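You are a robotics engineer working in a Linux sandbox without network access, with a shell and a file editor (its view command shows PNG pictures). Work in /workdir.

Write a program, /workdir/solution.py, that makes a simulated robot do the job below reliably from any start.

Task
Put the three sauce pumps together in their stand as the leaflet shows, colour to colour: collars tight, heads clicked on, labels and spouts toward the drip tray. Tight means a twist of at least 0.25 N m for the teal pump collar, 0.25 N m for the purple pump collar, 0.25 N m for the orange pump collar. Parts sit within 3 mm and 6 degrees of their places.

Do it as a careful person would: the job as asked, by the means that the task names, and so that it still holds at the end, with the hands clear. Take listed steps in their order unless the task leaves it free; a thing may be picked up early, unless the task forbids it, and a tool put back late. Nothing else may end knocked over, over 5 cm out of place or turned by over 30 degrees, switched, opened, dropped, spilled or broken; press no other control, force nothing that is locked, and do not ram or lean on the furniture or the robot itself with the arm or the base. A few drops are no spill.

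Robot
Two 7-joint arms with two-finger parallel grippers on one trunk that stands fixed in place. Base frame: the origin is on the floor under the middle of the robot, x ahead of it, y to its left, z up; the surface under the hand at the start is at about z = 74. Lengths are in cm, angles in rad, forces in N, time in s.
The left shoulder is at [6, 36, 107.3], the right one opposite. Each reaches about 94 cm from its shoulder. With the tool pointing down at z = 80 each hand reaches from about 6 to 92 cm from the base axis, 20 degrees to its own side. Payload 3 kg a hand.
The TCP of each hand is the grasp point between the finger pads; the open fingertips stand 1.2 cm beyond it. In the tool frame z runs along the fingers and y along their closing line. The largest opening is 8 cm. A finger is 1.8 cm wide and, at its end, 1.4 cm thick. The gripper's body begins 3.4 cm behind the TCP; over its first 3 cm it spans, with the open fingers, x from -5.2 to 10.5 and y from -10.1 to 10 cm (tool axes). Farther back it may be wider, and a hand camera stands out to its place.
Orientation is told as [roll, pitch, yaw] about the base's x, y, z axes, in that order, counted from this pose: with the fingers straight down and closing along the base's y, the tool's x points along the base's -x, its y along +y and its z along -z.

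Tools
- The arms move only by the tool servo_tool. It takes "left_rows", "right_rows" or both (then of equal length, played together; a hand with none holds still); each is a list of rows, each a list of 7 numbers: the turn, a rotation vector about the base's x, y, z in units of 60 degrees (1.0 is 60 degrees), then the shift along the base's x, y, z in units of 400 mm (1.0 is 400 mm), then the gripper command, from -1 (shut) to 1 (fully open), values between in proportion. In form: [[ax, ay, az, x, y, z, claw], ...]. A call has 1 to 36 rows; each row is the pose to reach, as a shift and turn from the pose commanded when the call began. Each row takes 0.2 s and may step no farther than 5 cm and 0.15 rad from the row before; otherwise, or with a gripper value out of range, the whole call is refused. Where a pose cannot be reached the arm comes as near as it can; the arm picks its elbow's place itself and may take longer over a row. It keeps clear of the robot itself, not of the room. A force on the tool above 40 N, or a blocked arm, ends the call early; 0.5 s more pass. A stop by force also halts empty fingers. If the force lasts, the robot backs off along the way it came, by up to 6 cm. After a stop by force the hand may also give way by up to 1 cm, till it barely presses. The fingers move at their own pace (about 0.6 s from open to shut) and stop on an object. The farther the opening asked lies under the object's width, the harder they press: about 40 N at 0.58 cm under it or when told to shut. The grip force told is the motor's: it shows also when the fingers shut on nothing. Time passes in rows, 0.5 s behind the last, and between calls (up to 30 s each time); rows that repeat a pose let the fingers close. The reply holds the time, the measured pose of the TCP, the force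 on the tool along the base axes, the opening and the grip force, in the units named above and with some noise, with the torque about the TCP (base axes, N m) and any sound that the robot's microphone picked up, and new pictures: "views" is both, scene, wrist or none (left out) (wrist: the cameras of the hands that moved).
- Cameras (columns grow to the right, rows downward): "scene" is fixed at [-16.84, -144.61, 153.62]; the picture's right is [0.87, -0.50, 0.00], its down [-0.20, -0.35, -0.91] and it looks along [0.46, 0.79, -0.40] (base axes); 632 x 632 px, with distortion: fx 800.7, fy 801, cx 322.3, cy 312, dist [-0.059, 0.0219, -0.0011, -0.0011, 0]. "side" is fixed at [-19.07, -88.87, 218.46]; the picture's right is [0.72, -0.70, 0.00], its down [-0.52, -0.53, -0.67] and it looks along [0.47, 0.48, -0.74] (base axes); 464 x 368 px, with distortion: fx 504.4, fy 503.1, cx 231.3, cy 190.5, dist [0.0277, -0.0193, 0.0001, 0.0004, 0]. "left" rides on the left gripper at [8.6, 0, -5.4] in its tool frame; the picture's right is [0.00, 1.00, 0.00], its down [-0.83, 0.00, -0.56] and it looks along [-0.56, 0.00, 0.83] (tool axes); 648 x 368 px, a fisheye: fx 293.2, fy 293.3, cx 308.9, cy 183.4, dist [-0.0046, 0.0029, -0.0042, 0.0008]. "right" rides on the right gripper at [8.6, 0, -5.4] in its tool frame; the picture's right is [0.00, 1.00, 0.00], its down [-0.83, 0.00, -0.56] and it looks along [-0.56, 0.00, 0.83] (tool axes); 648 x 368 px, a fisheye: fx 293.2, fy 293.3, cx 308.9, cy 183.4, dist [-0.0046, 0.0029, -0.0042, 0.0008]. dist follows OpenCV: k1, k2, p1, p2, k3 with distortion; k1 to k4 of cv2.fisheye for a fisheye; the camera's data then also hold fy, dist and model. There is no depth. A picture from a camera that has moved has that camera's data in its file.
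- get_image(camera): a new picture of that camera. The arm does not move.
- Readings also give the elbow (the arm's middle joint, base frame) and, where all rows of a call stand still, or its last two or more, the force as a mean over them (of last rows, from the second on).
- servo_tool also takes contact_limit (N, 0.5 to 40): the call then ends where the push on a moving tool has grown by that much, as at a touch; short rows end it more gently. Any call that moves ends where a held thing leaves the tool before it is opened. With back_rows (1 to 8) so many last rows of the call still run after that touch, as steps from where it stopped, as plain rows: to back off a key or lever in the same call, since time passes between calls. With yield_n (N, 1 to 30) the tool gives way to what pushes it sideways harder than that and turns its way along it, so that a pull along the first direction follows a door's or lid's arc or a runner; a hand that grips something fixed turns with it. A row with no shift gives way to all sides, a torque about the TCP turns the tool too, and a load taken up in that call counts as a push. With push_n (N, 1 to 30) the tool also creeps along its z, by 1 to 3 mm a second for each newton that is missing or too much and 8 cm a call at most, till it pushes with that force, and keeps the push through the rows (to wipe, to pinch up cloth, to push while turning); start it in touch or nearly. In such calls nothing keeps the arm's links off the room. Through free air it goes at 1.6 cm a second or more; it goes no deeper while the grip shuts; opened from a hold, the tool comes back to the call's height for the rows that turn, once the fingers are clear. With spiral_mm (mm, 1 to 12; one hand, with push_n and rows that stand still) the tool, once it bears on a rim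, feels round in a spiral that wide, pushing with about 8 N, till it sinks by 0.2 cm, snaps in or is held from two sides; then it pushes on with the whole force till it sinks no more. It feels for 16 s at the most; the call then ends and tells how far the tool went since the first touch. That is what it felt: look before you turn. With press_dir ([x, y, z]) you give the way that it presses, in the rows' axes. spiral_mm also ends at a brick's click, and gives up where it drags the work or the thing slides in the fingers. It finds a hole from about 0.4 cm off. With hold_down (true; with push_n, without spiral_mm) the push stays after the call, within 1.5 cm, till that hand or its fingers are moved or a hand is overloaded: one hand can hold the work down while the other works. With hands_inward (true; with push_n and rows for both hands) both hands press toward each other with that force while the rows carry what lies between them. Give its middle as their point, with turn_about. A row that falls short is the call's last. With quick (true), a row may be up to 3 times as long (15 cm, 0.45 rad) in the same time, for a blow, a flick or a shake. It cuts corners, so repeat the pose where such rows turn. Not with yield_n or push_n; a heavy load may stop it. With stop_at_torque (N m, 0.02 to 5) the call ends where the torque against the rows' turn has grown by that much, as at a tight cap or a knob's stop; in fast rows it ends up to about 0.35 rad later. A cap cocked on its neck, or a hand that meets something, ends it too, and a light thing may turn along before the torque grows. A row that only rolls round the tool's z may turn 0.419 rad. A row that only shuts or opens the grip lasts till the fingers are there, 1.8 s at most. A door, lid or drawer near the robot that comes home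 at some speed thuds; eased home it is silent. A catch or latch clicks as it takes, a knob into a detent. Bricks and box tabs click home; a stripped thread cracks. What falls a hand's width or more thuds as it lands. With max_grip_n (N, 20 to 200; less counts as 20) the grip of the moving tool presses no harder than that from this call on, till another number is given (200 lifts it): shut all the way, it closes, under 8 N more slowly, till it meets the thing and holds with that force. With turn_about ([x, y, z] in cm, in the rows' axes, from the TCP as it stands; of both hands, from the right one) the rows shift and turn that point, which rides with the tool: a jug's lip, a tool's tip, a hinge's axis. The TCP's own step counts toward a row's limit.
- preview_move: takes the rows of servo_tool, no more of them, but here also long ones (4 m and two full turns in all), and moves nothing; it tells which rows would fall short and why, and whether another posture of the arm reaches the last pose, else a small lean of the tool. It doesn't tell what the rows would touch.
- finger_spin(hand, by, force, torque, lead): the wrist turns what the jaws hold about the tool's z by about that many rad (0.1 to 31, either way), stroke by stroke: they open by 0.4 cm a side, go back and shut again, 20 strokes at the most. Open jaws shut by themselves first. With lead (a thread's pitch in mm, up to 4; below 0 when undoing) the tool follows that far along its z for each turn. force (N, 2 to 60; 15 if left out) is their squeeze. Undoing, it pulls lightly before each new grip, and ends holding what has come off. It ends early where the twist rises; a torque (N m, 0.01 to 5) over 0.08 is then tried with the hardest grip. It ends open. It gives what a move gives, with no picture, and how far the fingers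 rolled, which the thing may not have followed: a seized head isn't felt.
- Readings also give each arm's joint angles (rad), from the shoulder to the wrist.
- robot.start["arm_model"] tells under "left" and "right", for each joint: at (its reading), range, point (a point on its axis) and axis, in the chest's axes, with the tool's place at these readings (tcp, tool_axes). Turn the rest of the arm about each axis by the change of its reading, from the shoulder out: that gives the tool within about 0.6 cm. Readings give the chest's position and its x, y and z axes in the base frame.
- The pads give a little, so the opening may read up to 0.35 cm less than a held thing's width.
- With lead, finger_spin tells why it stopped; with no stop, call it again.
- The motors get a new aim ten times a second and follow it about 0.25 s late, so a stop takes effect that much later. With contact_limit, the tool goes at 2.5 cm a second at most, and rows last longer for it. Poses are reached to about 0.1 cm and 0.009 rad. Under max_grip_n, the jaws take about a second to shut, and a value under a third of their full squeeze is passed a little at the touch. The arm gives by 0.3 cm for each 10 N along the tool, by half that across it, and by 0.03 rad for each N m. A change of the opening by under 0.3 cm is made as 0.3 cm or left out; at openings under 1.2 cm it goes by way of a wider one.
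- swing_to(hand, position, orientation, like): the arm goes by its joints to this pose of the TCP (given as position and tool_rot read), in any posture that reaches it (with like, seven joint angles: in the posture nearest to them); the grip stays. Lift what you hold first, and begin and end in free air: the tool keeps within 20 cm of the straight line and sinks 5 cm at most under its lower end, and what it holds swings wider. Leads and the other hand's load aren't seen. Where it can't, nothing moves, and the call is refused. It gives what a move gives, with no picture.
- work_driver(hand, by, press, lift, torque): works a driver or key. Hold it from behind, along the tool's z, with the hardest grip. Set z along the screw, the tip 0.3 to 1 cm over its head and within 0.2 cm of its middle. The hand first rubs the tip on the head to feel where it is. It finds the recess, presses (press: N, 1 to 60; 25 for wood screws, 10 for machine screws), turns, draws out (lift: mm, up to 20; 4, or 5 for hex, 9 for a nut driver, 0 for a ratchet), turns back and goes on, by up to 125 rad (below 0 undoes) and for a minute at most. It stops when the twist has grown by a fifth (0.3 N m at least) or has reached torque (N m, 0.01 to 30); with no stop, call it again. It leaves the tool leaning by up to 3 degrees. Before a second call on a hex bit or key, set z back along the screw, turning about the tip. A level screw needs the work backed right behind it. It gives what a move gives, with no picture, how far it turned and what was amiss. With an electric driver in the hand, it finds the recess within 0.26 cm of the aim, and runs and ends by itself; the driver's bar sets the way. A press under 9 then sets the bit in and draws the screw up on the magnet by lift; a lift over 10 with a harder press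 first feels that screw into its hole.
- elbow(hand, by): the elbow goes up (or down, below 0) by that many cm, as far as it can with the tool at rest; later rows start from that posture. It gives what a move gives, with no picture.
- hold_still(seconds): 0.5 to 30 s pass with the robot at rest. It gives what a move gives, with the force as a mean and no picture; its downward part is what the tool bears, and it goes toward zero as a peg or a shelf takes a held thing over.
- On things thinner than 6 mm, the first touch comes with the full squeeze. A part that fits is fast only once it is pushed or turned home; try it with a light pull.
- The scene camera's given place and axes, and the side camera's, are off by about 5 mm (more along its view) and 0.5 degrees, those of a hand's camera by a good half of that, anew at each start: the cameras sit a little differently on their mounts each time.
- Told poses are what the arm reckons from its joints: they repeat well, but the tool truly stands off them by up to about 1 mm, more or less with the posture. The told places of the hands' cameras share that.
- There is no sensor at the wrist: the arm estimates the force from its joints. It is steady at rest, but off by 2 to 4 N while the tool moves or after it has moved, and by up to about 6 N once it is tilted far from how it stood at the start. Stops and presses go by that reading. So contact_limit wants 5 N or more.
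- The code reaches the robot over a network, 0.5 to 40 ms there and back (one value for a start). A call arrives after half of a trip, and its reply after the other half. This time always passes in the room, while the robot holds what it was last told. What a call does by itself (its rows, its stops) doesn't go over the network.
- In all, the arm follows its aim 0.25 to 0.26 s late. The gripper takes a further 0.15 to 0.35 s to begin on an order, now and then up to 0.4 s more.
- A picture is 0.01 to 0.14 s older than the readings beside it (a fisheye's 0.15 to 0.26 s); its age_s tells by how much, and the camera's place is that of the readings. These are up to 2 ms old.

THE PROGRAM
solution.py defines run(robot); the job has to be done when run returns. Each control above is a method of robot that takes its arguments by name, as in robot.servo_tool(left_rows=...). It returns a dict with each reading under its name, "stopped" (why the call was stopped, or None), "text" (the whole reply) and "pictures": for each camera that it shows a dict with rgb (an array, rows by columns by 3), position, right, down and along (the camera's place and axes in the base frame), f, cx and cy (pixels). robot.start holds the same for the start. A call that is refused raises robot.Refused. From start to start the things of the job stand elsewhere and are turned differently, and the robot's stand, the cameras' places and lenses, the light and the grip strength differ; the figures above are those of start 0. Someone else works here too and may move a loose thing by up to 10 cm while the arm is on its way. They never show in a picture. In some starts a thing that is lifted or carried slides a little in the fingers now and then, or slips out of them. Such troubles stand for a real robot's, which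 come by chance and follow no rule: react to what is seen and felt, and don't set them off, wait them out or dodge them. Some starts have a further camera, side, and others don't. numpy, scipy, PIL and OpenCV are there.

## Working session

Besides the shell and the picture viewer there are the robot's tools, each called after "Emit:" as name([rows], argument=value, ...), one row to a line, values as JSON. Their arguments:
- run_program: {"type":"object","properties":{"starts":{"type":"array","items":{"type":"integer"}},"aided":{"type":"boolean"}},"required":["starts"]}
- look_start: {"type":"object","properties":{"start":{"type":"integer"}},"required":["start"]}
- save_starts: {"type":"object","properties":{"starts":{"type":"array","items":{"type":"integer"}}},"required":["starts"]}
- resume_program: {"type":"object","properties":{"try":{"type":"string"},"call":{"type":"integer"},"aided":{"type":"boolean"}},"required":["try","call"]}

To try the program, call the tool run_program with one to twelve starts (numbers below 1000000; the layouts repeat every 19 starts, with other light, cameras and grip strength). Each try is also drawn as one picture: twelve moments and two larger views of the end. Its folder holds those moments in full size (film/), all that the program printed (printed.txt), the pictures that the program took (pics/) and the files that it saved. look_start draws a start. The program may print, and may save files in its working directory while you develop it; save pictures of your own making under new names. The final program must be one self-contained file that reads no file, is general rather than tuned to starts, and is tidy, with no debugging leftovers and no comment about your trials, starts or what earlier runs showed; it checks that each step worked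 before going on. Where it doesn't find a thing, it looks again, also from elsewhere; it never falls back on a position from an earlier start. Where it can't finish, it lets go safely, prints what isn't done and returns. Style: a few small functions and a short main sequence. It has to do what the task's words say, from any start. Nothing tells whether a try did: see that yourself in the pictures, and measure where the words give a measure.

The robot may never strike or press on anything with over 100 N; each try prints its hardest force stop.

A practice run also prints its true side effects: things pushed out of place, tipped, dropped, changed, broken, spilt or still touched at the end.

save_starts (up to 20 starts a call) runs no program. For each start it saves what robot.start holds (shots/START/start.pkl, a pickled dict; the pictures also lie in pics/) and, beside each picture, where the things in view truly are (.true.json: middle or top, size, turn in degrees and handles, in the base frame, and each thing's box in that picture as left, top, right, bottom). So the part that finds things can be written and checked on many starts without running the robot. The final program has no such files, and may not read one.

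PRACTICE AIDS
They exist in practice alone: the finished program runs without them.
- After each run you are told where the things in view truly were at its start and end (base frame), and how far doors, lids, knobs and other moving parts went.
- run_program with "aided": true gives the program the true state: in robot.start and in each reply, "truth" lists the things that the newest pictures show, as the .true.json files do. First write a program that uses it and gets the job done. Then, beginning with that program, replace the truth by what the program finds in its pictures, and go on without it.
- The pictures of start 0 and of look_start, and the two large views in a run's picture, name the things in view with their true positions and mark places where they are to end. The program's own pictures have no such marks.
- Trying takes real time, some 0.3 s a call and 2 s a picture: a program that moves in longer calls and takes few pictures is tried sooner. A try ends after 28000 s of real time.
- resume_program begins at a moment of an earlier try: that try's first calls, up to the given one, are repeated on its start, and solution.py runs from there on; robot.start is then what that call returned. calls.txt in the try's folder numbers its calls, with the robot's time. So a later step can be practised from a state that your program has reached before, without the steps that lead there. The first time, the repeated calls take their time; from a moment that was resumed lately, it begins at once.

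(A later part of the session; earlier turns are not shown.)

```bash
cd /workdir; cat src/a_geometry.py src/b_vision.py
```

```text
"""Assemble three sauce pumps in their stand: tray, bottles, tubes, collars, heads.

Every thing is a set of convex pieces.  Its pose is found by fitting their outline to the pictures of the
hand cameras, and the same pieces keep the hands clear of it.  Lengths are in cm, poses are 4 x 4 matrices.
"""
import itertools
from collections import namedtuple

import cv2
import numpy as np
from scipy import ndimage
from scipy.spatial import ConvexHull
from scipy.spatial.transform import Rotation

TABLE = 74.0
BOARD, RACK_TOP = 1.2, 11.2            # over the table
CRUISE = TABLE + 18.7               # hands and loads travel above this height
CAMERA = np.array([8.6, 0, -5.4])   # in the tool's axes
WRIST_BACK = 20.7                   # from the TCP to the wrist's centre
TWIST = 0.45                        # N m, well over what counts as tight
POCKET_Y = {'orange': -8.5, 'purple': 0.0, 'teal': 8.5}
COLOURS = tuple(POCKET_Y)
SEAT_Z = {'tray': 1.0, 'bottle': 1.0, 'tube': 11.8, 'collar': 10.4, 'head': 14.5}     # in the leaflet's order
ENTRY = {'tray': 1.7, 'bottle': 2.0, 'tube': 8.8, 'collar': 5.4, 'head': 1.3}         # above the seat, where it first meets it
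REST = {'collar': .7, 'head': .87}                                                    # above the seat, till it is fastened
SYMMETRY = {'tray': 180, 'bottle': 360, 'tube': 15, 'collar': 15, 'head': 360}        # degrees


# ---------------------------------------------------------------- poses

def shift(x=0.0, y=0.0, z=0.0):
    pose = np.eye(4)
    pose[:3, 3] = x, y, z
    return pose


def spin(vector):
    pose = np.eye(4)
    pose[:3, :3] = cv2.Rodrigues(np.asarray(vector, float))[0]
    return pose


def turn(axes, *degrees):
    """Turns about the named axes, each about the axis as the turns before have left it."""
    pose = np.eye(4)
    for axis, angle in zip(axes, degrees):
        pose = pose @ spin(np.eye(3)['xyz'.index(axis)] * np.radians(angle))
    return pose


def tool(yaw=0.0, pitch=0.0):
    """A hand with its fingers down; pitch points them away from the camera's side."""
    return turn('zy', yaw, 180 - pitch)


def inverse(pose):
    return np.linalg.inv(pose)


def carry(pose, points):
    return np.asarray(points) @ pose[:3, :3].T + pose[:3, 3]


def rotvec(matrix):
    return Rotation.from_matrix(matrix[:3, :3]).as_rotvec()


def nudged(pose, step):
    """The pose shifted by step[:3] and turned about its origin by step[3:], in its own axes."""
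    return pose @ shift(*step[:3]) @ spin(step[3:6])


def offset(start, end):
    """The step that nudges start to end."""
    between = inverse(start) @ end
    return np.r_[between[:3, 3], rotvec(between)]


def tilt(pose):
    return np.degrees(np.arccos(np.clip(pose[2, 2], -1, 1)))


def heading(pose):
    return np.degrees(np.arctan2(pose[1, 0] - pose[0, 1], pose[0, 0] + pose[1, 1]))


def levelled(pose):
    return shift(*pose[:3, 3]) @ turn('z', heading(pose))


def backed(pose, way, lead=3.0):
    """Where a hand is that far before the pose: it comes straight down, and for the lead along its fingers."""
    return shift(z=max(way - lead, 0)) @ pose @ shift(z=-min(way, lead))


def first(pair):
    return pair[0]


def unit(vectors):
    return vectors / (np.linalg.norm(vectors, axis=-1, keepdims=True) + 1e-12)


def spread(cm, degrees):
    """Expected errors along and about a thing's own axes, as one vector."""
    return np.r_[np.broadcast_to(cm, 3), np.radians(np.broadcast_to(degrees, 3))]


# ---------------------------------------------------------------- shapes
# A thing's origin is the middle of its foot; its label or spout faces -x.

def box(xs, ys, zs):
    return np.array(list(itertools.product(xs, ys, zs)), float)


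def ring(z, radius, half_x=0.0, half_y=0.0):
    """A circle, or a rectangle with corners of that radius."""
    angles = np.radians(np.arange(7.5, 360, 15))
    x, y = np.cos(angles), np.sin(angles)
    return np.c_[radius * x + np.sign(x) * max(half_x - radius, 0),
                 radius * y + np.sign(y) * max(half_y - radius, 0), np.full(len(x), z)]


def rod(low, high, radius):
    return np.r_[ring(low, radius), ring(high, radius)]


def pipe(start, end, radius):
    """A rod between two points of the x-z plane."""
    dx, dz = np.subtract(end, start)
    place = shift(start[0], 0, start[1]) @ turn('y', np.degrees(np.arctan2(dx, dz)))
    return carry(place, rod(0, np.hypot(dx, dz), radius))


BOTTLE = [np.r_[ring(0, .6, 2.3, 2.3), ring(.4, .6, 2.56, 2.56), ring(8.6, .6, 2.56, 2.56), ring(9.2, .6, 2, 2)],
          rod(9.2, 10.8, 1.46)]
LABEL = box([-2.6, -2.58], [-1.87, 1.87], [3.52, 8.0])
BOSS = [rod(0, .2, 1.4), rod(.2, 2, .65)]
STEM = rod(2, 4, .39)
DIP = [rod(-2.7, 0, .85), rod(-8.8, -2.7, .3)]
COLLAR = [rod(0, 2, 1.97)]
COLLAR_HOLE, COLLAR_MOUTH, OVER = ring(2, .78), ring(0, 1.62), shift(z=2) @ turn('x', 180)
HEAD = [rod(0, 1.2, .87), rod(1.2, 2.6, 1.3), pipe((-1, 1.98), (-5.05, 1.85), .38), pipe((-4.9, 1.9), (-5.75, 1.25), .36)]
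TRAY = [np.r_[ring(0, .5, 2.35, 11), ring(1.6, .5, 2.35, 11)]]
TRAY_RIM, TRAY_FLOOR = ring(1.52, .45, 2.33, 10.98), ring(.28, .3, 2.09, 10.74)
STAND = [box([-6.9, 6.9], [-12.5, 12.5], [0, 1.4]), box([-1, 6.9], [-12.5, 12.5], [0, 3])]
STAND_TOP = [box([-6.9, -1], [-12.5, 12.5], [1.43]), box([-1], [-12.5, 12.5], [1.43, 3]), box([-1, 6.9], [-12.5, 12.5], [3])]
POCKETS = [box([.35, 5.8], [y - 2.7, y + 2.7], [3]) for y in POCKET_Y.values()]
STAND_LABELS = {c: [box([-1.02, .27], [y - 2.73, y + 2.73], [2.2, 3.02])] for c, y in POCKET_Y.items()}
RACK = [box([-1.7, 1.7], [-12.2, 12.2], [-1, 0]), box([-1.7, 1.7], [-12.2, -11], [-10, 0]),
        box([-1.7, 1.7], [11, 12.2], [-10, 0])]
PARTS_BOARD = [box([-22.6, 1.7], [-14.6, 14.6], [-RACK_TOP, BOARD - RACK_TOP])]     # from the top of its rack
LEAFLET = [np.r_[box([16.5, 40], [-26, 26], [0]), box([32, 40], [-26, 26], [27])]]
FINGER = [box([-.9, .9], [0, 1.4], [-.6, 1.2]), np.r_[box([-.9, .9], [0, 1.4], [-.6]), box([-1.05, 1.05], [.3, 2.6], [-2.2, -3.4])]]
PALM = [np.r_[box([-2.1, 2.1], [-10.2, 10.2], [-3.4, -10.3]), box([-3.2, 3.2], [-3, 3], [-8, -10.3])],
        box([-5.2, -2], [-1.6, 1.6], [-4.3, -8]), box([2, 9], [-.6, .6], [-6.2, -9.8]),
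        carry(shift(*CAMERA) @ turn('y', -34), box([-1.25, 1.25], [-1.25, 1.25], [0, -2.5]))]
WRIST = [rod(-27, -10.3, 4.7), box([-3.5, 3.5], [-10, 10], [-11, -15.5])]


def fingers(width):
    return [(piece + [0, width / 2, 0]) * [1, side, 1] for piece in FINGER for side in (1, -1)]


class Solid:
    """Convex pieces that tell how far points lie outside them."""

    def __init__(self, pieces):
        self.pieces = pieces
        self.planes = [np.unique(ConvexHull(piece).equations.round(4), axis=0) for piece in pieces]
        self.corners = np.concatenate(pieces)
        self.low, self.high = self.corners.min(0), self.corners.max(0)

    def distance(self, points):
        return np.min([(points @ planes[:, :3].T + planes[:, 3]).max(1) for planes in self.planes], axis=0)

    def lattice(self, step, margin=0.0):
        axes = [np.linspace(a - margin, b + margin, int((b - a + 2 * margin) / step) + 2) for a, b in zip(self.low, self.high)]
        return box(*axes)


SOLIDS = {kind: Solid(pieces) for kind, pieces in dict(
    stand=STAND, rack=RACK, board=PARTS_BOARD, leaflet=LEAFLET, tray=TRAY, bottle=BOTTLE, tube=BOSS + [STEM] + DIP,
    collar=COLLAR, head=HEAD).items()}


class Thing:
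    def __init__(self, kind, colour=None, pose=None):
        self.kind, self.colour, self.pose = kind, colour, pose
        self.solid = SOLIDS[kind]
        self.views = []                 # the pictures that show it where it is now
        self.labelled = False           # whether it is known on which side a bottle's label is
        self.fastened = False           # whether a collar has come tight, or a head has clicked on
        self.staged = False             # whether it has been put where it is easy to get at
        self.seated = False

    def __str__(self):
        return f'{self.colour} {self.kind}' if self.colour else self.kind

    @property
    def middle(self):
        return carry(self.pose, (self.solid.low + self.solid.high) / 2)

    @property
    def toppled(self):
        return self.pose is not None and tilt(self.pose) > 55

    def looks(self, rough=False):
        """For each picture channel: its name, the pieces whose outline shows in it, and any that stand before them."""
        if self.kind == 'stand':
            return [('white', STAND_TOP), *STAND_LABELS.items()] if rough else [('grey', STAND_TOP), ('grey', POCKETS)]
        if self.kind == 'tray':
            return [('lines', [TRAY_RIM]), ('lines', [TRAY_FLOOR])]
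        if self.kind == 'bottle':
            return [('glass', BOTTLE)] + ([(self.colour, [LABEL])] if self.colour and not rough else [])
        if self.kind == 'tube':
            return [(self.colour, BOSS, STEM), ('grey', [STEM])] + ([('grey', DIP)] if self.toppled else [])
        return [(self.colour, self.solid.pieces)]


# ---------------------------------------------------------------- pictures

def glassiness(warm, green):
    """A bottle shows by its label, by its green tinge, and by paling the wood behind it."""
    label = cv2.morphologyEx(np.uint8((green < -.045) | (warm > .68)), cv2.MORPH_OPEN, np.ones((2, 2)))
    label = cv2.morphologyEx(label, cv2.MORPH_CLOSE, np.ones((7, 7)))
    veil = np.clip((.39 - warm) / .1, 0, 1)
    tinge = np.clip((green + .015 * warm - .002) / .033, -.5, 1.4) * veil
    pale = cv2.morphologyEx(np.minimum(veil, np.clip((warm - .09) / .08, 0, 1)), cv2.MORPH_OPEN, np.ones((5, 5)))
    return cv2.GaussianBlur(np.where(label, 1, np.minimum(tinge * (1 - pale) + pale, 1.4)), (0, 0), 1.3)


class View:
    """One picture of a hand's fisheye camera."""

    def __init__(self, picture, arm):
        self.arm, self.tool = arm, arm.pose.copy()
        u, _, vt = np.linalg.svd(np.array([picture['right'], picture['down'], picture['along']], float).T)
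        self.told = shift(*picture['position'])
        self.told[:3, :3] = u @ vt
        self.focal = np.array([picture['f'], picture['fy']])
        self.middle = np.array([picture['cx'], picture['cy']])
        self.lens = np.r_[picture['dist'][::-1], 1.0]
        self.rgb = np.asarray(picture['rgb'])
        self.channels = {}
        self.free = self.free_part(arm.width)

    @property
    def pose(self):
        return self.told @ self.arm.mount

    def project(self, points):
        pose = self.pose
        local = (points - pose[:3, 3]) @ pose[:3, :3]
        radius = np.hypot(local[..., 0], local[..., 1]) + 1e-9
        angle = np.minimum(np.arctan2(radius, local[..., 2]), 1.6)
        return local[..., :2] * (angle * np.polyval(self.lens, angle ** 2) / radius)[..., None] * self.focal + self.middle

    def free_part(self, width):
        """1 where the picture shows the room, 0 on the hand itself and outside the lens's circle."""
        free = np.zeros(self.rgb.shape[:2], np.uint8)
        cv2.circle(free, tuple(int(v) for v in self.middle), int(1.07 * self.focal[0]), 1, -1)
        palm = [np.r_[box([-2.2, 2.2], [y, y + 2], [-3.4]), box([-3, 3], [y, y + 2], [-6])] for y in range(-10, 10, 2)]
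        for piece in fingers(width) + palm:
            cv2.fillConvexPoly(free, cv2.convexHull(self.project(carry(self.tool, piece)).astype(np.int32)), 0)
        return cv2.erode(free, np.ones((9, 9), np.uint8), borderValue=0).astype(np.float32)

    def tints(self):
        """Warmth and greenness, freed of the camera's colour cast by way of the wooden table."""
        red, green, blue = cv2.split(np.log(cv2.GaussianBlur(self.rgb.astype(np.float32), (0, 0), .8) + 5))
        warm, greenish = red - blue, green - .6 * red - .4 * blue
        wood = (self.free > 0) & (warm > .25) & (warm < .7) & (abs(greenish) < .1)
        if wood.sum() < 2000:
            return warm, greenish - .02
        return warm - np.median(warm[wood]) + .44, greenish - np.median(greenish[wood])

    def channel(self, name):
        """How much each pixel looks like the named stuff, from 0 to 1."""
        if name not in self.channels:
            warm, green = self.tints()
            logs = np.log(cv2.GaussianBlur(self.rgb.astype(np.float32), (0, 0), .6) + 10)
            if name == 'glass':
                value = glassiness(warm, green)
            elif name == 'white':
                value = np.minimum((.4 - abs(warm)) / .2, (logs.mean(2) - np.median(logs.mean(2)[self.free > 0]) - .1) / .3)
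            elif name == 'lines':
                slope = np.sqrt(sum(cv2.Sobel(logs, -1, k, 1 - k) ** 2 for k in (0, 1)).mean(2)) / 8
                slope = cv2.GaussianBlur(slope, (0, 0), 1)
                value = np.tanh((slope - np.percentile(slope[self.free > 0], 30)) / .16)
            else:
                value = {'teal': np.minimum((green - .02) / .25, (-warm - 1.1 * green + .05) / .15),
                         'purple': (-green - .04) / .26, 'orange': (warm - .5) / .45,
                         'pale': (.38 - warm) / .15, 'grey': (logs.mean(2) - 2.5) / 3.1}[name]
            self.channels[name] = np.clip(value, 0, 1).astype(np.float32)
        return self.channels[name]

    def sample(self, name, points):
        """The channel's values at these points, and which of them are in sight."""
        pixels = self.project(points).astype(np.float32).reshape(-1, points.shape[-2], 2)
        values, seen = (cv2.remap(image, pixels, None, cv2.INTER_LINEAR).reshape(points.shape[:-1])
                        for image in (self.channel(name), self.free))
        return values, seen > .99


def outline(pieces, before, pose, view, spacing=5.0):
    """Points on the pieces' common outline as the camera sees it, and the outward step of one pixel at each."""
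    eye = view.pose[:3, 3]
    rays = [carry(pose, piece) - eye for piece in pieces + before]
    ahead = unit(unit(np.concatenate(rays)).mean(0))
    right = unit(np.cross(ahead, [.36, .48, .8]))
    plane = np.array([right, np.cross(ahead, right)]).T
    hulls = []
    for ray in rays:
        flat = ray @ plane / np.maximum(ray @ ahead, 1e-3)[:, None]
        corners = ray[cv2.convexHull(flat.astype(np.float32), returnPoints=False)[:, 0]]
        following = np.roll(corners, -1, 0)
        hulls.append((corners, following, unit(np.cross(following, corners))))
    points, normals = [], []
    for k, (corners, following, outward) in enumerate(hulls[:len(pieces)]):
        ends = np.r_[0, np.cumsum(np.linalg.norm(unit(following) - unit(corners), axis=1))] * view.focal[0]
        where = np.interp(np.arange(spacing / 2, ends[-1], spacing), ends, np.arange(len(ends)))
        side = where.astype(int)
        ray = corners[side] + (where - side)[:, None] * (following - corners)[side]
        shows = np.ones(len(ray), bool)
        for other in hulls[:k] + hulls[k + 1:]:
            shows &= ((unit(ray) + outward[side] * 1.5 / view.focal[0]) @ other[2].T).max(1) > 0
        points.append(ray[shows])
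        normals.append(outward[side][shows])
    points, normals = np.concatenate(points), np.concatenate(normals)
    return points + eye, normals * np.linalg.norm(points, axis=1, keepdims=True) / view.focal[0]


def faces(pose, view):
    """Whether the camera sees the front of a bottle's label."""
    return unit(carry(inverse(pose), view.pose[:3, 3]) - LABEL.mean(0))[0] < -.2


def edges(looks, pose, view, reach):
    """Outline points, their normals per pixel, how far out the picture's edge lies, and how clear it is."""
    found = []
    steps = np.arange(-reach - 2, reach + 3.0)
    for name, pieces, *before in looks:
        points, normals = outline(pieces, before, pose, view)
        if not len(points) or pieces[0] is LABEL and not faces(pose, view):
            continue
        values, seen = view.sample(name, points[:, None] + steps[:, None] * normals[:, None])
        if name == 'glass':
            values = ndimage.uniform_filter1d(values, 3, axis=0)
        fall = values[:, :-2] - values[:, 2:]
        fall = {'lines': 1.5 * (values[:, 1:-1] - values.min(1, keepdims=True)), 'grey': np.minimum(abs(fall) * 6, 1.5),
                'glass': fall * 2.5}.get(name, fall * 1.7)
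        fall = fall * (seen[:, :-2] & seen[:, 2:])
        best = (fall * np.exp(-(steps[1:-1] / (reach + 1)) ** 2))[:, 1:-1].argmax(1) + 1
        before, peak, after = (fall[np.arange(len(best)), best + k] for k in (-1, 0, 1))
        fine = np.clip((after - before) / (2 * np.maximum(2 * peak - before - after, 1e-3)), -1, 1)
        keep = seen[:, reach:reach + 5].all(1)
        found.append(np.c_[points, normals / (normals ** 2).sum(1, keepdims=True), steps[best + 1] + fine,
                           np.clip(peak, 0, 1)][keep])
    found = np.concatenate(found or [np.zeros((0, 8))])
    return found[:, :3], found[:, 3:6], found[:, 6], found[:, 7]


def levers(frame, points, normals):
    """How many pixels the outline moves outward for each part of a nudge of that frame."""
    axes = frame[:3, :3]
    return np.c_[normals @ axes, np.cross(points - frame[:3, 3], normals) @ axes]


def robust_step(slopes, misses, weights, known, doubt, scale):
    """Least squares with a prior, in which edges that lie far off count little."""
    step = np.zeros(slopes.shape[1])
    for k in range(3):
        weighted = slopes.T * weights / (1 + ((misses - slopes @ step) / (scale * (2 if k == 0 else 1))) ** 2)
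        step = np.linalg.solve(weighted @ slopes + np.diag(doubt ** -2), weighted @ misses + known / doubt ** 2)
    return step


def fit(looks, pose, views, doubt, reaches=(8, 8, 5, 3, 2, 2), pivot=None, trust=.25, bleed=.25):
    """The pose near the given one whose outline lies best on the pictures' edges.

    The doubt is told in the thing's own axes, or in those of the pivot.
    """
    frame = guess = pose if pivot is None else pivot
    inside = inverse(frame) @ pose
    for reach in reaches:
        points, normals, misses, weights = map(np.concatenate, zip(*(edges(looks, frame @ inside, v, reach) for v in views)))
        slopes = np.c_[levers(frame, points, normals), np.ones(len(points))]
        frame = nudged(frame, robust_step(slopes, misses, trust * weights ** 2, np.r_[offset(frame, guess), 0],
                                          np.r_[doubt, bleed], reach / 2.5))
    return frame @ inside


def support(looks, pose, views):
    """The share of the outline in sight that lies on a clear edge."""
    _, _, misses, weights = map(np.concatenate, zip(*(edges(looks, pose, view, 3) for view in views)))
    return float((np.minimum(weights * 2, 1) * np.exp(-(misses / 2) ** 4)).sum() / (len(misses) + 5))


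def calibrate(stand, arm, views):
    """Fit the camera's seat on its mount, together with the stand's place as this arm reckons it."""
    pose, doubt = stand.pose, np.r_[spread([3, 3, .05], [.1, .1, 5]), spread(.5, .6), .25]
    for reach in (12, 12, 8, 5, 3, 2, 2, 2):
        rows = []
        for view in views:
            points, normals, misses, weights = edges(stand.looks(rough=reach > 3), pose, view, reach)
            rows.append(np.c_[levers(pose, points, normals), -levers(view.pose, points, normals), np.ones(len(points)),
                              misses, weights ** 2 / 4])
        rows = np.concatenate(rows)
        known = np.r_[offset(pose, stand.pose), offset(arm.mount, np.eye(4)), 0]
        step = robust_step(rows[:, :-2], rows[:, -2], rows[:, -1], known, doubt, reach / 2.5)
        pose, arm.mount = nudged(pose, step[:6]), nudged(arm.mount, step[6:12])
    return pose
```

```bash
cd /workdir; cat src/c_search.py src/d_arm.py
```

```text
# ---------------------------------------------------------------- searching

class Volume:
    """How much each cell of a box of space looks like one stuff, over all the pictures that show it."""

    def __init__(self, views, name, low, high, step):
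        self.low, self.step, self.taken = np.asarray(low, float), step, []
        axes = [np.arange(a, b, step) for a, b in zip(low, high)]
        self.points = np.stack(np.meshgrid(*axes, indexing='ij'), -1)
        total, count = 0.0, 0.0
        for view in views:
            values, seen = view.sample(name, self.points.reshape(len(axes[0]), -1, 3))
            total, count = total + values * seen, count + seen
        self.cells = (total / (np.maximum(count, min(3, len(views))) + .3)).reshape(self.points.shape[:3])

    def erase(self, thing, margin):
        local = carry(inverse(thing.pose), self.points)
        near = ((local > thing.solid.low - margin) & (local < thing.solid.high + margin)).all(-1)
        near[near] = thing.solid.distance(local[near]) < margin
        self.cells[near] = 0
        self.taken.append(thing)

    def vacant(self, points):
        """Whether the points lie, for the most part, outside the things that are known already."""
        return all((t.solid.distance(carry(inverse(t.pose), points)) < 0).mean() < .25 for t in self.taken)

    def match(self, solid, probes, weights, turns, size, count, highest):
        """Poses that fill the cells well, best first; their lowest point is at most that high over the table."""
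        blob = ndimage.gaussian_filter(self.cells, size / self.step, mode='nearest')
        blob -= .8 * ndimage.gaussian_filter(blob, np.array([2, 2, 0]) * size / self.step, mode='nearest')
        places = np.array(np.unravel_index(np.argsort(-blob, axis=None)[:12 * count], blob.shape)).T
        middle = probes[weights > 0].mean(0)
        pad = int(np.linalg.norm(probes - middle, axis=1).max() / self.step) + 2
        cells = np.pad(self.cells, pad)
        strides = np.array(cells.strides) // cells.itemsize
        found = []
        for index, turned in enumerate(turns):
            lowest = self.low[2] + places[:, 2] * self.step + carry(turned, solid.corners - middle)[:, 2].min() - TABLE
            chosen = places[(lowest > -1) & (lowest < highest)][:count]
            reach = np.rint(carry(turned, probes - middle) / self.step).astype(int) @ strides
            scores = cells.ravel()[((chosen + pad) @ strides)[:, None] + reach] @ weights
            found.append(np.c_[scores, np.full(len(chosen), index), self.low + chosen * self.step])
        found = np.concatenate(found)
        return (shift(*row[2:]) @ turns[int(row[1])] @ shift(*-middle) for row in found[np.argsort(-found[:, 0])[:20000]])


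def probes_of(solid, step, skin, level=None):
    """Points inside a shape, which count for it, and points in a shell around it, which count against it."""
    points = solid.lattice(step, 2 * skin)
    if level:
        points[:, 2] = level
    distance = solid.distance(points)
    inside, around = points[distance < 0], points[(distance > skin) & (distance < 2 * skin)]
    inside, around = (p[np.random.default_rng(0).permutation(len(p))[:120]] for p in (inside, around))
    return np.r_[inside, around], np.r_[np.full(len(inside), 1 / len(inside)), np.full(len(around), -.7 / len(around))]


def tipped(tilts, rolls):
    """Turns that tip a thing over each way by each tilt, rolled about its own axis."""
    return [turn('zyz', a, t, r) for t in tilts for a in range(0, 360, 12 if t > 45 else 40) for r in rolls]


RIM_PROBES = np.r_[box([-2.3, 2.3], np.arange(-10, 10.1, 1), [1.4]), box(np.arange(-2, 2.1, .5), [-11, 11], [1.4])]
SEARCH = {  # cell size, probes with their weights, upright headings, other turns, blur and number of the places tried
    'stand': (.7, probes_of(SOLIDS['stand'], 1, 1, 1.3), range(0, 360, 5), [], 4, 3000),
    'tray': (.4, (RIM_PROBES, np.full(len(RIM_PROBES), 1 / len(RIM_PROBES))), range(0, 180, 3),
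             [turn('zxy', a, *t) for a in range(0, 180, 3) for t in ((-6, 0), (6, 0), (0, -14), (0, 14))], 2.5, 9000),
    'bottle': (.7, probes_of(SOLIDS['bottle'], .7, .7), range(0, 90, 10), tipped((5, 30, 65, 90), (0, 45)), 2, 1500),
    'collar': (.4, probes_of(SOLIDS['collar'], .35, .5), [0], tipped((5, 30, 60, 90), [0]), .8, 500),
    'head': (.35, probes_of(SOLIDS['head'], .25, .5), range(0, 360, 6), tipped((90,), (90, 270)) + tipped((10, 170), (0, 180)), 1, 900),
    'tube': (.35, probes_of(Solid(BOSS), .2, .4), [0], tipped((5, 45, 90), [0]), .5, 600)}


def distinct(poses, solid, count):
    """The first few poses that differ in the space they fill, and no more than three about any one place."""
    chosen, marks, middle = [], solid.corners[::5], solid.corners.mean(0)
    places, reach = np.zeros((0, 3)), .35 * (solid.high - solid.low).max()
    for pose in poses:
        near = np.flatnonzero(np.linalg.norm(places - carry(pose, middle), axis=1) < reach)
        if len(near) < 3 and all(solid.distance(carry(inverse(chosen[k]) @ pose, marks)).max() > .7 for k in near):
            chosen.append(pose)
            places = np.r_[places, [carry(pose, middle)]]
            if len(chosen) == count:
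                break
    return chosen


def rested(thing, pose):
    """The pose set flat on the floor that it is near, and how it is then free to move; None if it is not near one."""
    axis = np.abs(pose[2, :3]).argmax()
    up = pose[:3, axis] * np.sign(pose[2, axis])
    flat = pose.copy()
    flat[:3, :3] = spin(unit(np.cross(up, [0, 0, 1])) * np.arccos(min(up[2], 1)))[:3, :3] @ pose[:3, :3]
    middle = thing.solid.corners.mean(0)
    flat[:3, 3] += carry(pose, middle) - carry(flat, middle)
    gaps = [floor - carry(flat, thing.solid.corners)[:, 2].min() for floor in (TABLE, TABLE + BOARD)]
    if thing.kind == 'tube':
        gaps = [TABLE + RACK_TOP - flat[2, 3]]
    gap = min(gaps, key=abs)
    if up[2] > .95 and abs(gap) < .9 and (axis == 2 or thing.kind == 'bottle'):
        level = np.arange(3) == axis
        return shift(z=gap) @ flat, spread(np.where(level, .01, 1), np.where(level, 20, .1))


def refine(thing, pose, views, rough=False, reaches=(8, 5, 3, 2, 2)):
    """The support and pose of the best fit nearby; lying flat on a floor is the likelier."""
    looks = Thing(thing.kind, thing.colour, pose).looks(rough)
    free = fit(looks, pose, views, spread(1, 15), reaches)
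    found = [(support(looks, free, views) - .04, free)]
    resting = rested(thing, free) or rested(thing, pose)
    if resting:
        flat = fit(looks, resting[0], views, resting[1], reaches)
        found.append((support(looks, flat, views), flat))
    return max(found, key=first)


def variants(thing, pose):
    """Poses that a fit may have mistaken for this one."""
    middle = shift(*(thing.solid.low + thing.solid.high) / 2)
    turns = [turn(axis, angle) for axis in 'xy' for angle in (-9, 9)] + [shift(z=-.4), shift(z=.4)]
    turns += {'bottle': [turn('z', 30), turn('z', -30)] + [shift(z=z) @ turn('x', 180) for z in (-1, -2.2)],
              'stand': [turn('z', 180)]}.get(thing.kind, [])
    lying = [shift(*carry(pose, [0, 0, .6])) @ turn('zy', yaw, 85) @ shift(z=-.6) for yaw in range(0, 360, 20) if thing.kind == 'tube']
    return [pose @ middle @ t @ inverse(middle) for t in turns] + lying


def search(thing, views, low, high, others):
    """The support and pose of the thing's best match in that box of space."""
    step, (probes, weights), headings, other_turns, size, places = SEARCH[thing.kind]
    volume = Volume(views, thing.looks(True)[0][0], low, high, step)
    for other in others:
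        volume.erase(other, .6)
    highest = 3.3 if thing.kind in ('stand', 'tray', 'bottle') else 20
    poses = [pose for turns, count in (([turn('z', a) for a in headings], 8), (other_turns, 9)) if turns
             for pose in distinct(volume.match(thing.solid, probes, weights, turns, size, places, highest), thing.solid, count)]
    found = [refine(thing, pose, views, True, (12, 8, 8, 5, 3, 2)) for pose in poses]
    for count in (3, 1, 0):
        found = [pair for pair in found if volume.vacant(carry(pair[1], probes[weights > 0]))] or [(0, shift(*low))]
        found.sort(key=first, reverse=True)
        if tilt(found[0][1]) < 1 and found[0][0] > .6:
            break
        places = [carry(pose, probes[weights > 0].mean(0)) for _, pose in found]
        leaders = [pose for k, (_, pose) in enumerate(found) if all(np.linalg.norm(places[k] - p) > 3 for p in places[:k])]
        found += [refine(thing, variant, views, True) for pose in leaders[:count] for variant in variants(thing, pose)]
    return found[0]


def right_way_up(pose, views):
    """A collar's pose, turned over if need be: its top has the small hole, and its foot the wide mouth."""
    def shown(pose):
        return sum(support([('grey', [rim])], pose, [view]) for rim, side in ((COLLAR_HOLE, 1), (COLLAR_MOUTH, -1))
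                   for view in views if side * unit(carry(inverse(pose), view.pose[:3, 3]))[2] > .35)
    return max(pose, pose @ OVER, key=shown)


def read_label(pose, views):
    """For a bottle: how well a label shows, its colour, and the pose turned so that the label faces -x."""
    found = [(0.0, None, pose)]
    patch = box([-2.62], np.linspace(-1.6, 1.6, 7), np.linspace(3.6, 7.6, 9))
    for quarter in range(0, 360, 90):
        turned = pose @ turn('z', quarter)
        for colour in COLOURS:
            samples = [view.sample(colour, carry(turned, patch)[None]) for view in views if faces(turned, view)]
            shown = sum(np.minimum(values * 2.5, 1)[seen].sum() for values, seen in samples)
            found.append((shown / (sum(seen.sum() for _, seen in samples) + 15), colour, turned))
    return max(found, key=first)


# ---------------------------------------------------------------- arms

class Trouble(Exception):
    """A step did not go as planned."""


def skin(pieces, step):
    """Points all over the faces of convex pieces."""
    weights = np.array([(u, v, 40 - u - v) for u in range(41) for v in range(41 - u)]) / 40
    points = np.concatenate([weights @ face for piece in pieces for face in piece[ConvexHull(piece).simplices]])
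    points = np.r_[np.concatenate(pieces), points]
    return points[np.unique(np.rint(points / step), axis=0, return_index=True)[1]]


FINGER_SKIN = skin(FINGER, .5)
BODY_SKIN = np.r_[skin(PALM, .8), skin(WRIST, 1.6)]


def hand_skin(opening):
    finger = FINGER_SKIN + [0, opening / 2, 0]
    return np.r_[finger, finger * [1, -1, 1], BODY_SKIN]


def clearance(points, things, most=2.0, floor=TABLE):
    """How far the points keep from the table and from these things, counted up to `most`."""
    least = min(most, points[:, 2].min() - floor)
    for thing in things:
        local = carry(inverse(thing.pose), points)
        near = local[((local > thing.solid.low - least) & (local < thing.solid.high + least)).all(1)]
        if len(near):
            least = min(least, thing.solid.distance(near).min())
        if least <= 0:
            break
    return least


class Load:
    """A part in a hand."""

    def __init__(self, part, grasp, hold, width):
        self.part, self.grasp, self.width = part, grasp, width
        self.hold = hold                # its pose in the tool's axes
        self.origin = part.pose         # where it was taken from


class Arm:
    def __init__(self, robot, name):
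        self.robot, self.name, self.side = robot, name, 1 if name == 'left' else -1
        self.shoulder = np.array([6, 36 * self.side, 107.3])
        self.home = shift(45, 48 * self.side, 105) @ tool()
        self.mount = np.eye(4)          # the camera's true seat, from its told one
        self.stand = None               # the stand's pose as this arm reckons it
        self.opening = 8.0              # the opening asked of the fingers
        self.lead = 3.0                 # how far it has to back off along its fingers before it goes up
        self.missed = []                # poses that the arm has failed to get to
        self.load = None
        self.read(robot.start)

    def read(self, reply):
        self.pose = shift(*reply[self.name + '_position']) @ turn('zyx', *np.degrees(reply[self.name + '_tool_rot'][::-1])) @ tool()
        self.width = reply[self.name + '_gripper_width']
        self.force = np.array(reply[self.name + '_ft_force'])
        self.swivel = reply[self.name + '_joint angles'][2]
        return reply

    def look(self):
        return View(self.robot.get_image(camera=self.name)['pictures'][self.name], self)

    def split(self, pose):
        """The tool's swing away from straight down, its yaw within the wrist's range, and the middle of that range."""
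        up = -pose[:3, 2]
        swing = unit(np.array([-up[1], up[0], 0])) * np.arccos(np.clip(up[2], -1, 1))
        out = pose[:3, 3] + WRIST_BACK * up - self.shoulder
        middle = np.degrees(np.arctan2(out[1], out[0])) - 45 * self.side
        return swing, (heading(spin(-swing) @ pose @ tool()) - middle + 180) % 360 - 180 + middle, middle

    def spare(self, pose):
        """How many cm of reach the arm has left at this pose; below 0 it doesn't get there."""
        out = carry(pose, [0, 0, -WRIST_BACK]) - self.shoulder
        along = out @ pose[:3, 2]
        _, yaw, middle = self.split(pose)
        bent_back = np.r_[unit(out[:2]), .55] @ pose[:3, 2]
        return min(71 - np.hypot(along, np.sqrt(out @ out - along ** 2) - 8.8), (152 - abs(yaw - middle)) / 5, 60 * (.56 - bent_back))

    def line(self, start, goal, step):
        """The poses from start to goal, one for each row."""
        (swing0, yaw0, _), (swing1, yaw1, _) = self.split(start), self.split(goal)
        way = goal[:3, 3] - start[:3, 3]
        angle = np.radians(abs(yaw1 - yaw0)) + np.linalg.norm(swing1 - swing0)
        count = int(max(np.linalg.norm(way) / step, angle / min(.12, step / 12))) + 1
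        return [shift(*start[:3, 3] + t * way) @ spin(swing0 + t * (swing1 - swing0)) @ tool(yaw0 + t * (yaw1 - yaw0))
                for t in np.arange(1, count + 1) / count]

    def call(self, control, **arguments):
        """Use one of the robot's controls, and see that the load is still there afterwards."""
        try:
            reply = self.read(getattr(self.robot, control)(**arguments))
        except self.robot.Refused as refusal:
            raise Trouble(f'{self.name} arm: {refusal}') from None
        stopped = reply['stopped'] or ''
        if self.load and (self.width < self.load.width / 2 or 'left the tool' in stopped):
            lost, self.load = self.load, None
            lost.part.pose = self.pose @ lost.hold
            raise Trouble(f'the {lost.part} slipped out of the fingers')
        if 'blocked' in stopped:
            self.missed.append(self.pose)
            raise Trouble(f'the {self.name} arm was blocked')
        return reply

    def servo(self, poses, **options):
        rows = [[*rotvec(pose @ inverse(self.pose)) / np.radians(60), *(pose - self.pose)[:3, 3] / 40, self.opening / 4 - 1]
                for pose in poses]
        return self.call('servo_tool', **{self.name + '_rows': rows}, views='none', **options)

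    def follow(self, poses, **options):
        """Go through the poses in as many calls as it takes; tell what stopped the arm, if anything did."""
        while poses:
            turns = [np.linalg.norm(rotvec(pose @ inverse(self.pose))) > 2.8 for pose in poses[:36]]
            count = turns.index(True) if any(turns) else len(turns)
            stopped = self.servo(poses[:count], **options)['stopped']
            if stopped:
                return stopped
            miss = offset(self.pose, poses[count - 1])
            if not options and (np.linalg.norm(miss[:3]) > .3 or np.linalg.norm(miss[3:]) > .02):
                self.servo(self.line(self.pose, poses[count - 1], 2) + [poses[count - 1]] * 2)
                miss = offset(self.pose, poses[count - 1])
                if np.linalg.norm(miss[:3]) > .5 or np.linalg.norm(miss[3:]) > .035:
                    self.missed.append(poses[count - 1])
                    raise Trouble(f'the {self.name} arm fell short')
            poses = poses[count:]

    def move(self, *goals, step=4.0):
        """Go through free air by straight lines, and come to rest."""
        poses = [self.pose]
        for goal in goals:
            poses += self.line(poses[-1], goal, step)
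        stopped = self.follow(poses[1:] + poses[-1:] * 2)
        if stopped:
            raise Trouble(f'{self.name} arm: {stopped}')

    def feel(self, goal, limit, beyond=0.0, step=.3):
        """Go straight to the goal, or that far below it, till something pushes back; tell the height left."""
        stopped = self.follow(self.line(self.pose, shift(z=-beyond) @ goal, step), contact_limit=limit)
        log('   feel', round(self.pose[2, 3] - goal[2, 3], 2), self.force, (stopped or '')[:60])
        return self.pose[2, 3] - goal[2, 3]

    def lifted(self, pose):
        """The pose, raised as far as the hand and its load need to pass over everything."""
        points = hand_skin(self.opening if self.load is None else self.width)
        if self.load:
            points = np.r_[points, carry(self.load.hold, self.load.part.solid.corners)]
        return shift(z=max(0, CRUISE - carry(pose, points)[:, 2].min())) @ pose

    def travel(self, goal):
        """Go up, across and down."""
        across = [self.lifted(pose) for pose in [self.pose] + self.line(self.pose, goal, 3.2)]
        if np.hypot(*(goal - self.pose)[:2, 3]) < 1 and np.linalg.norm(offset(self.pose, goal)[3:]) < .15:
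            across = []
        self.move(*across, goal)

    def grip(self, opening, force=200):
        self.opening = min(opening, 8.0)
        self.servo([self.pose], max_grip_n=force)
```

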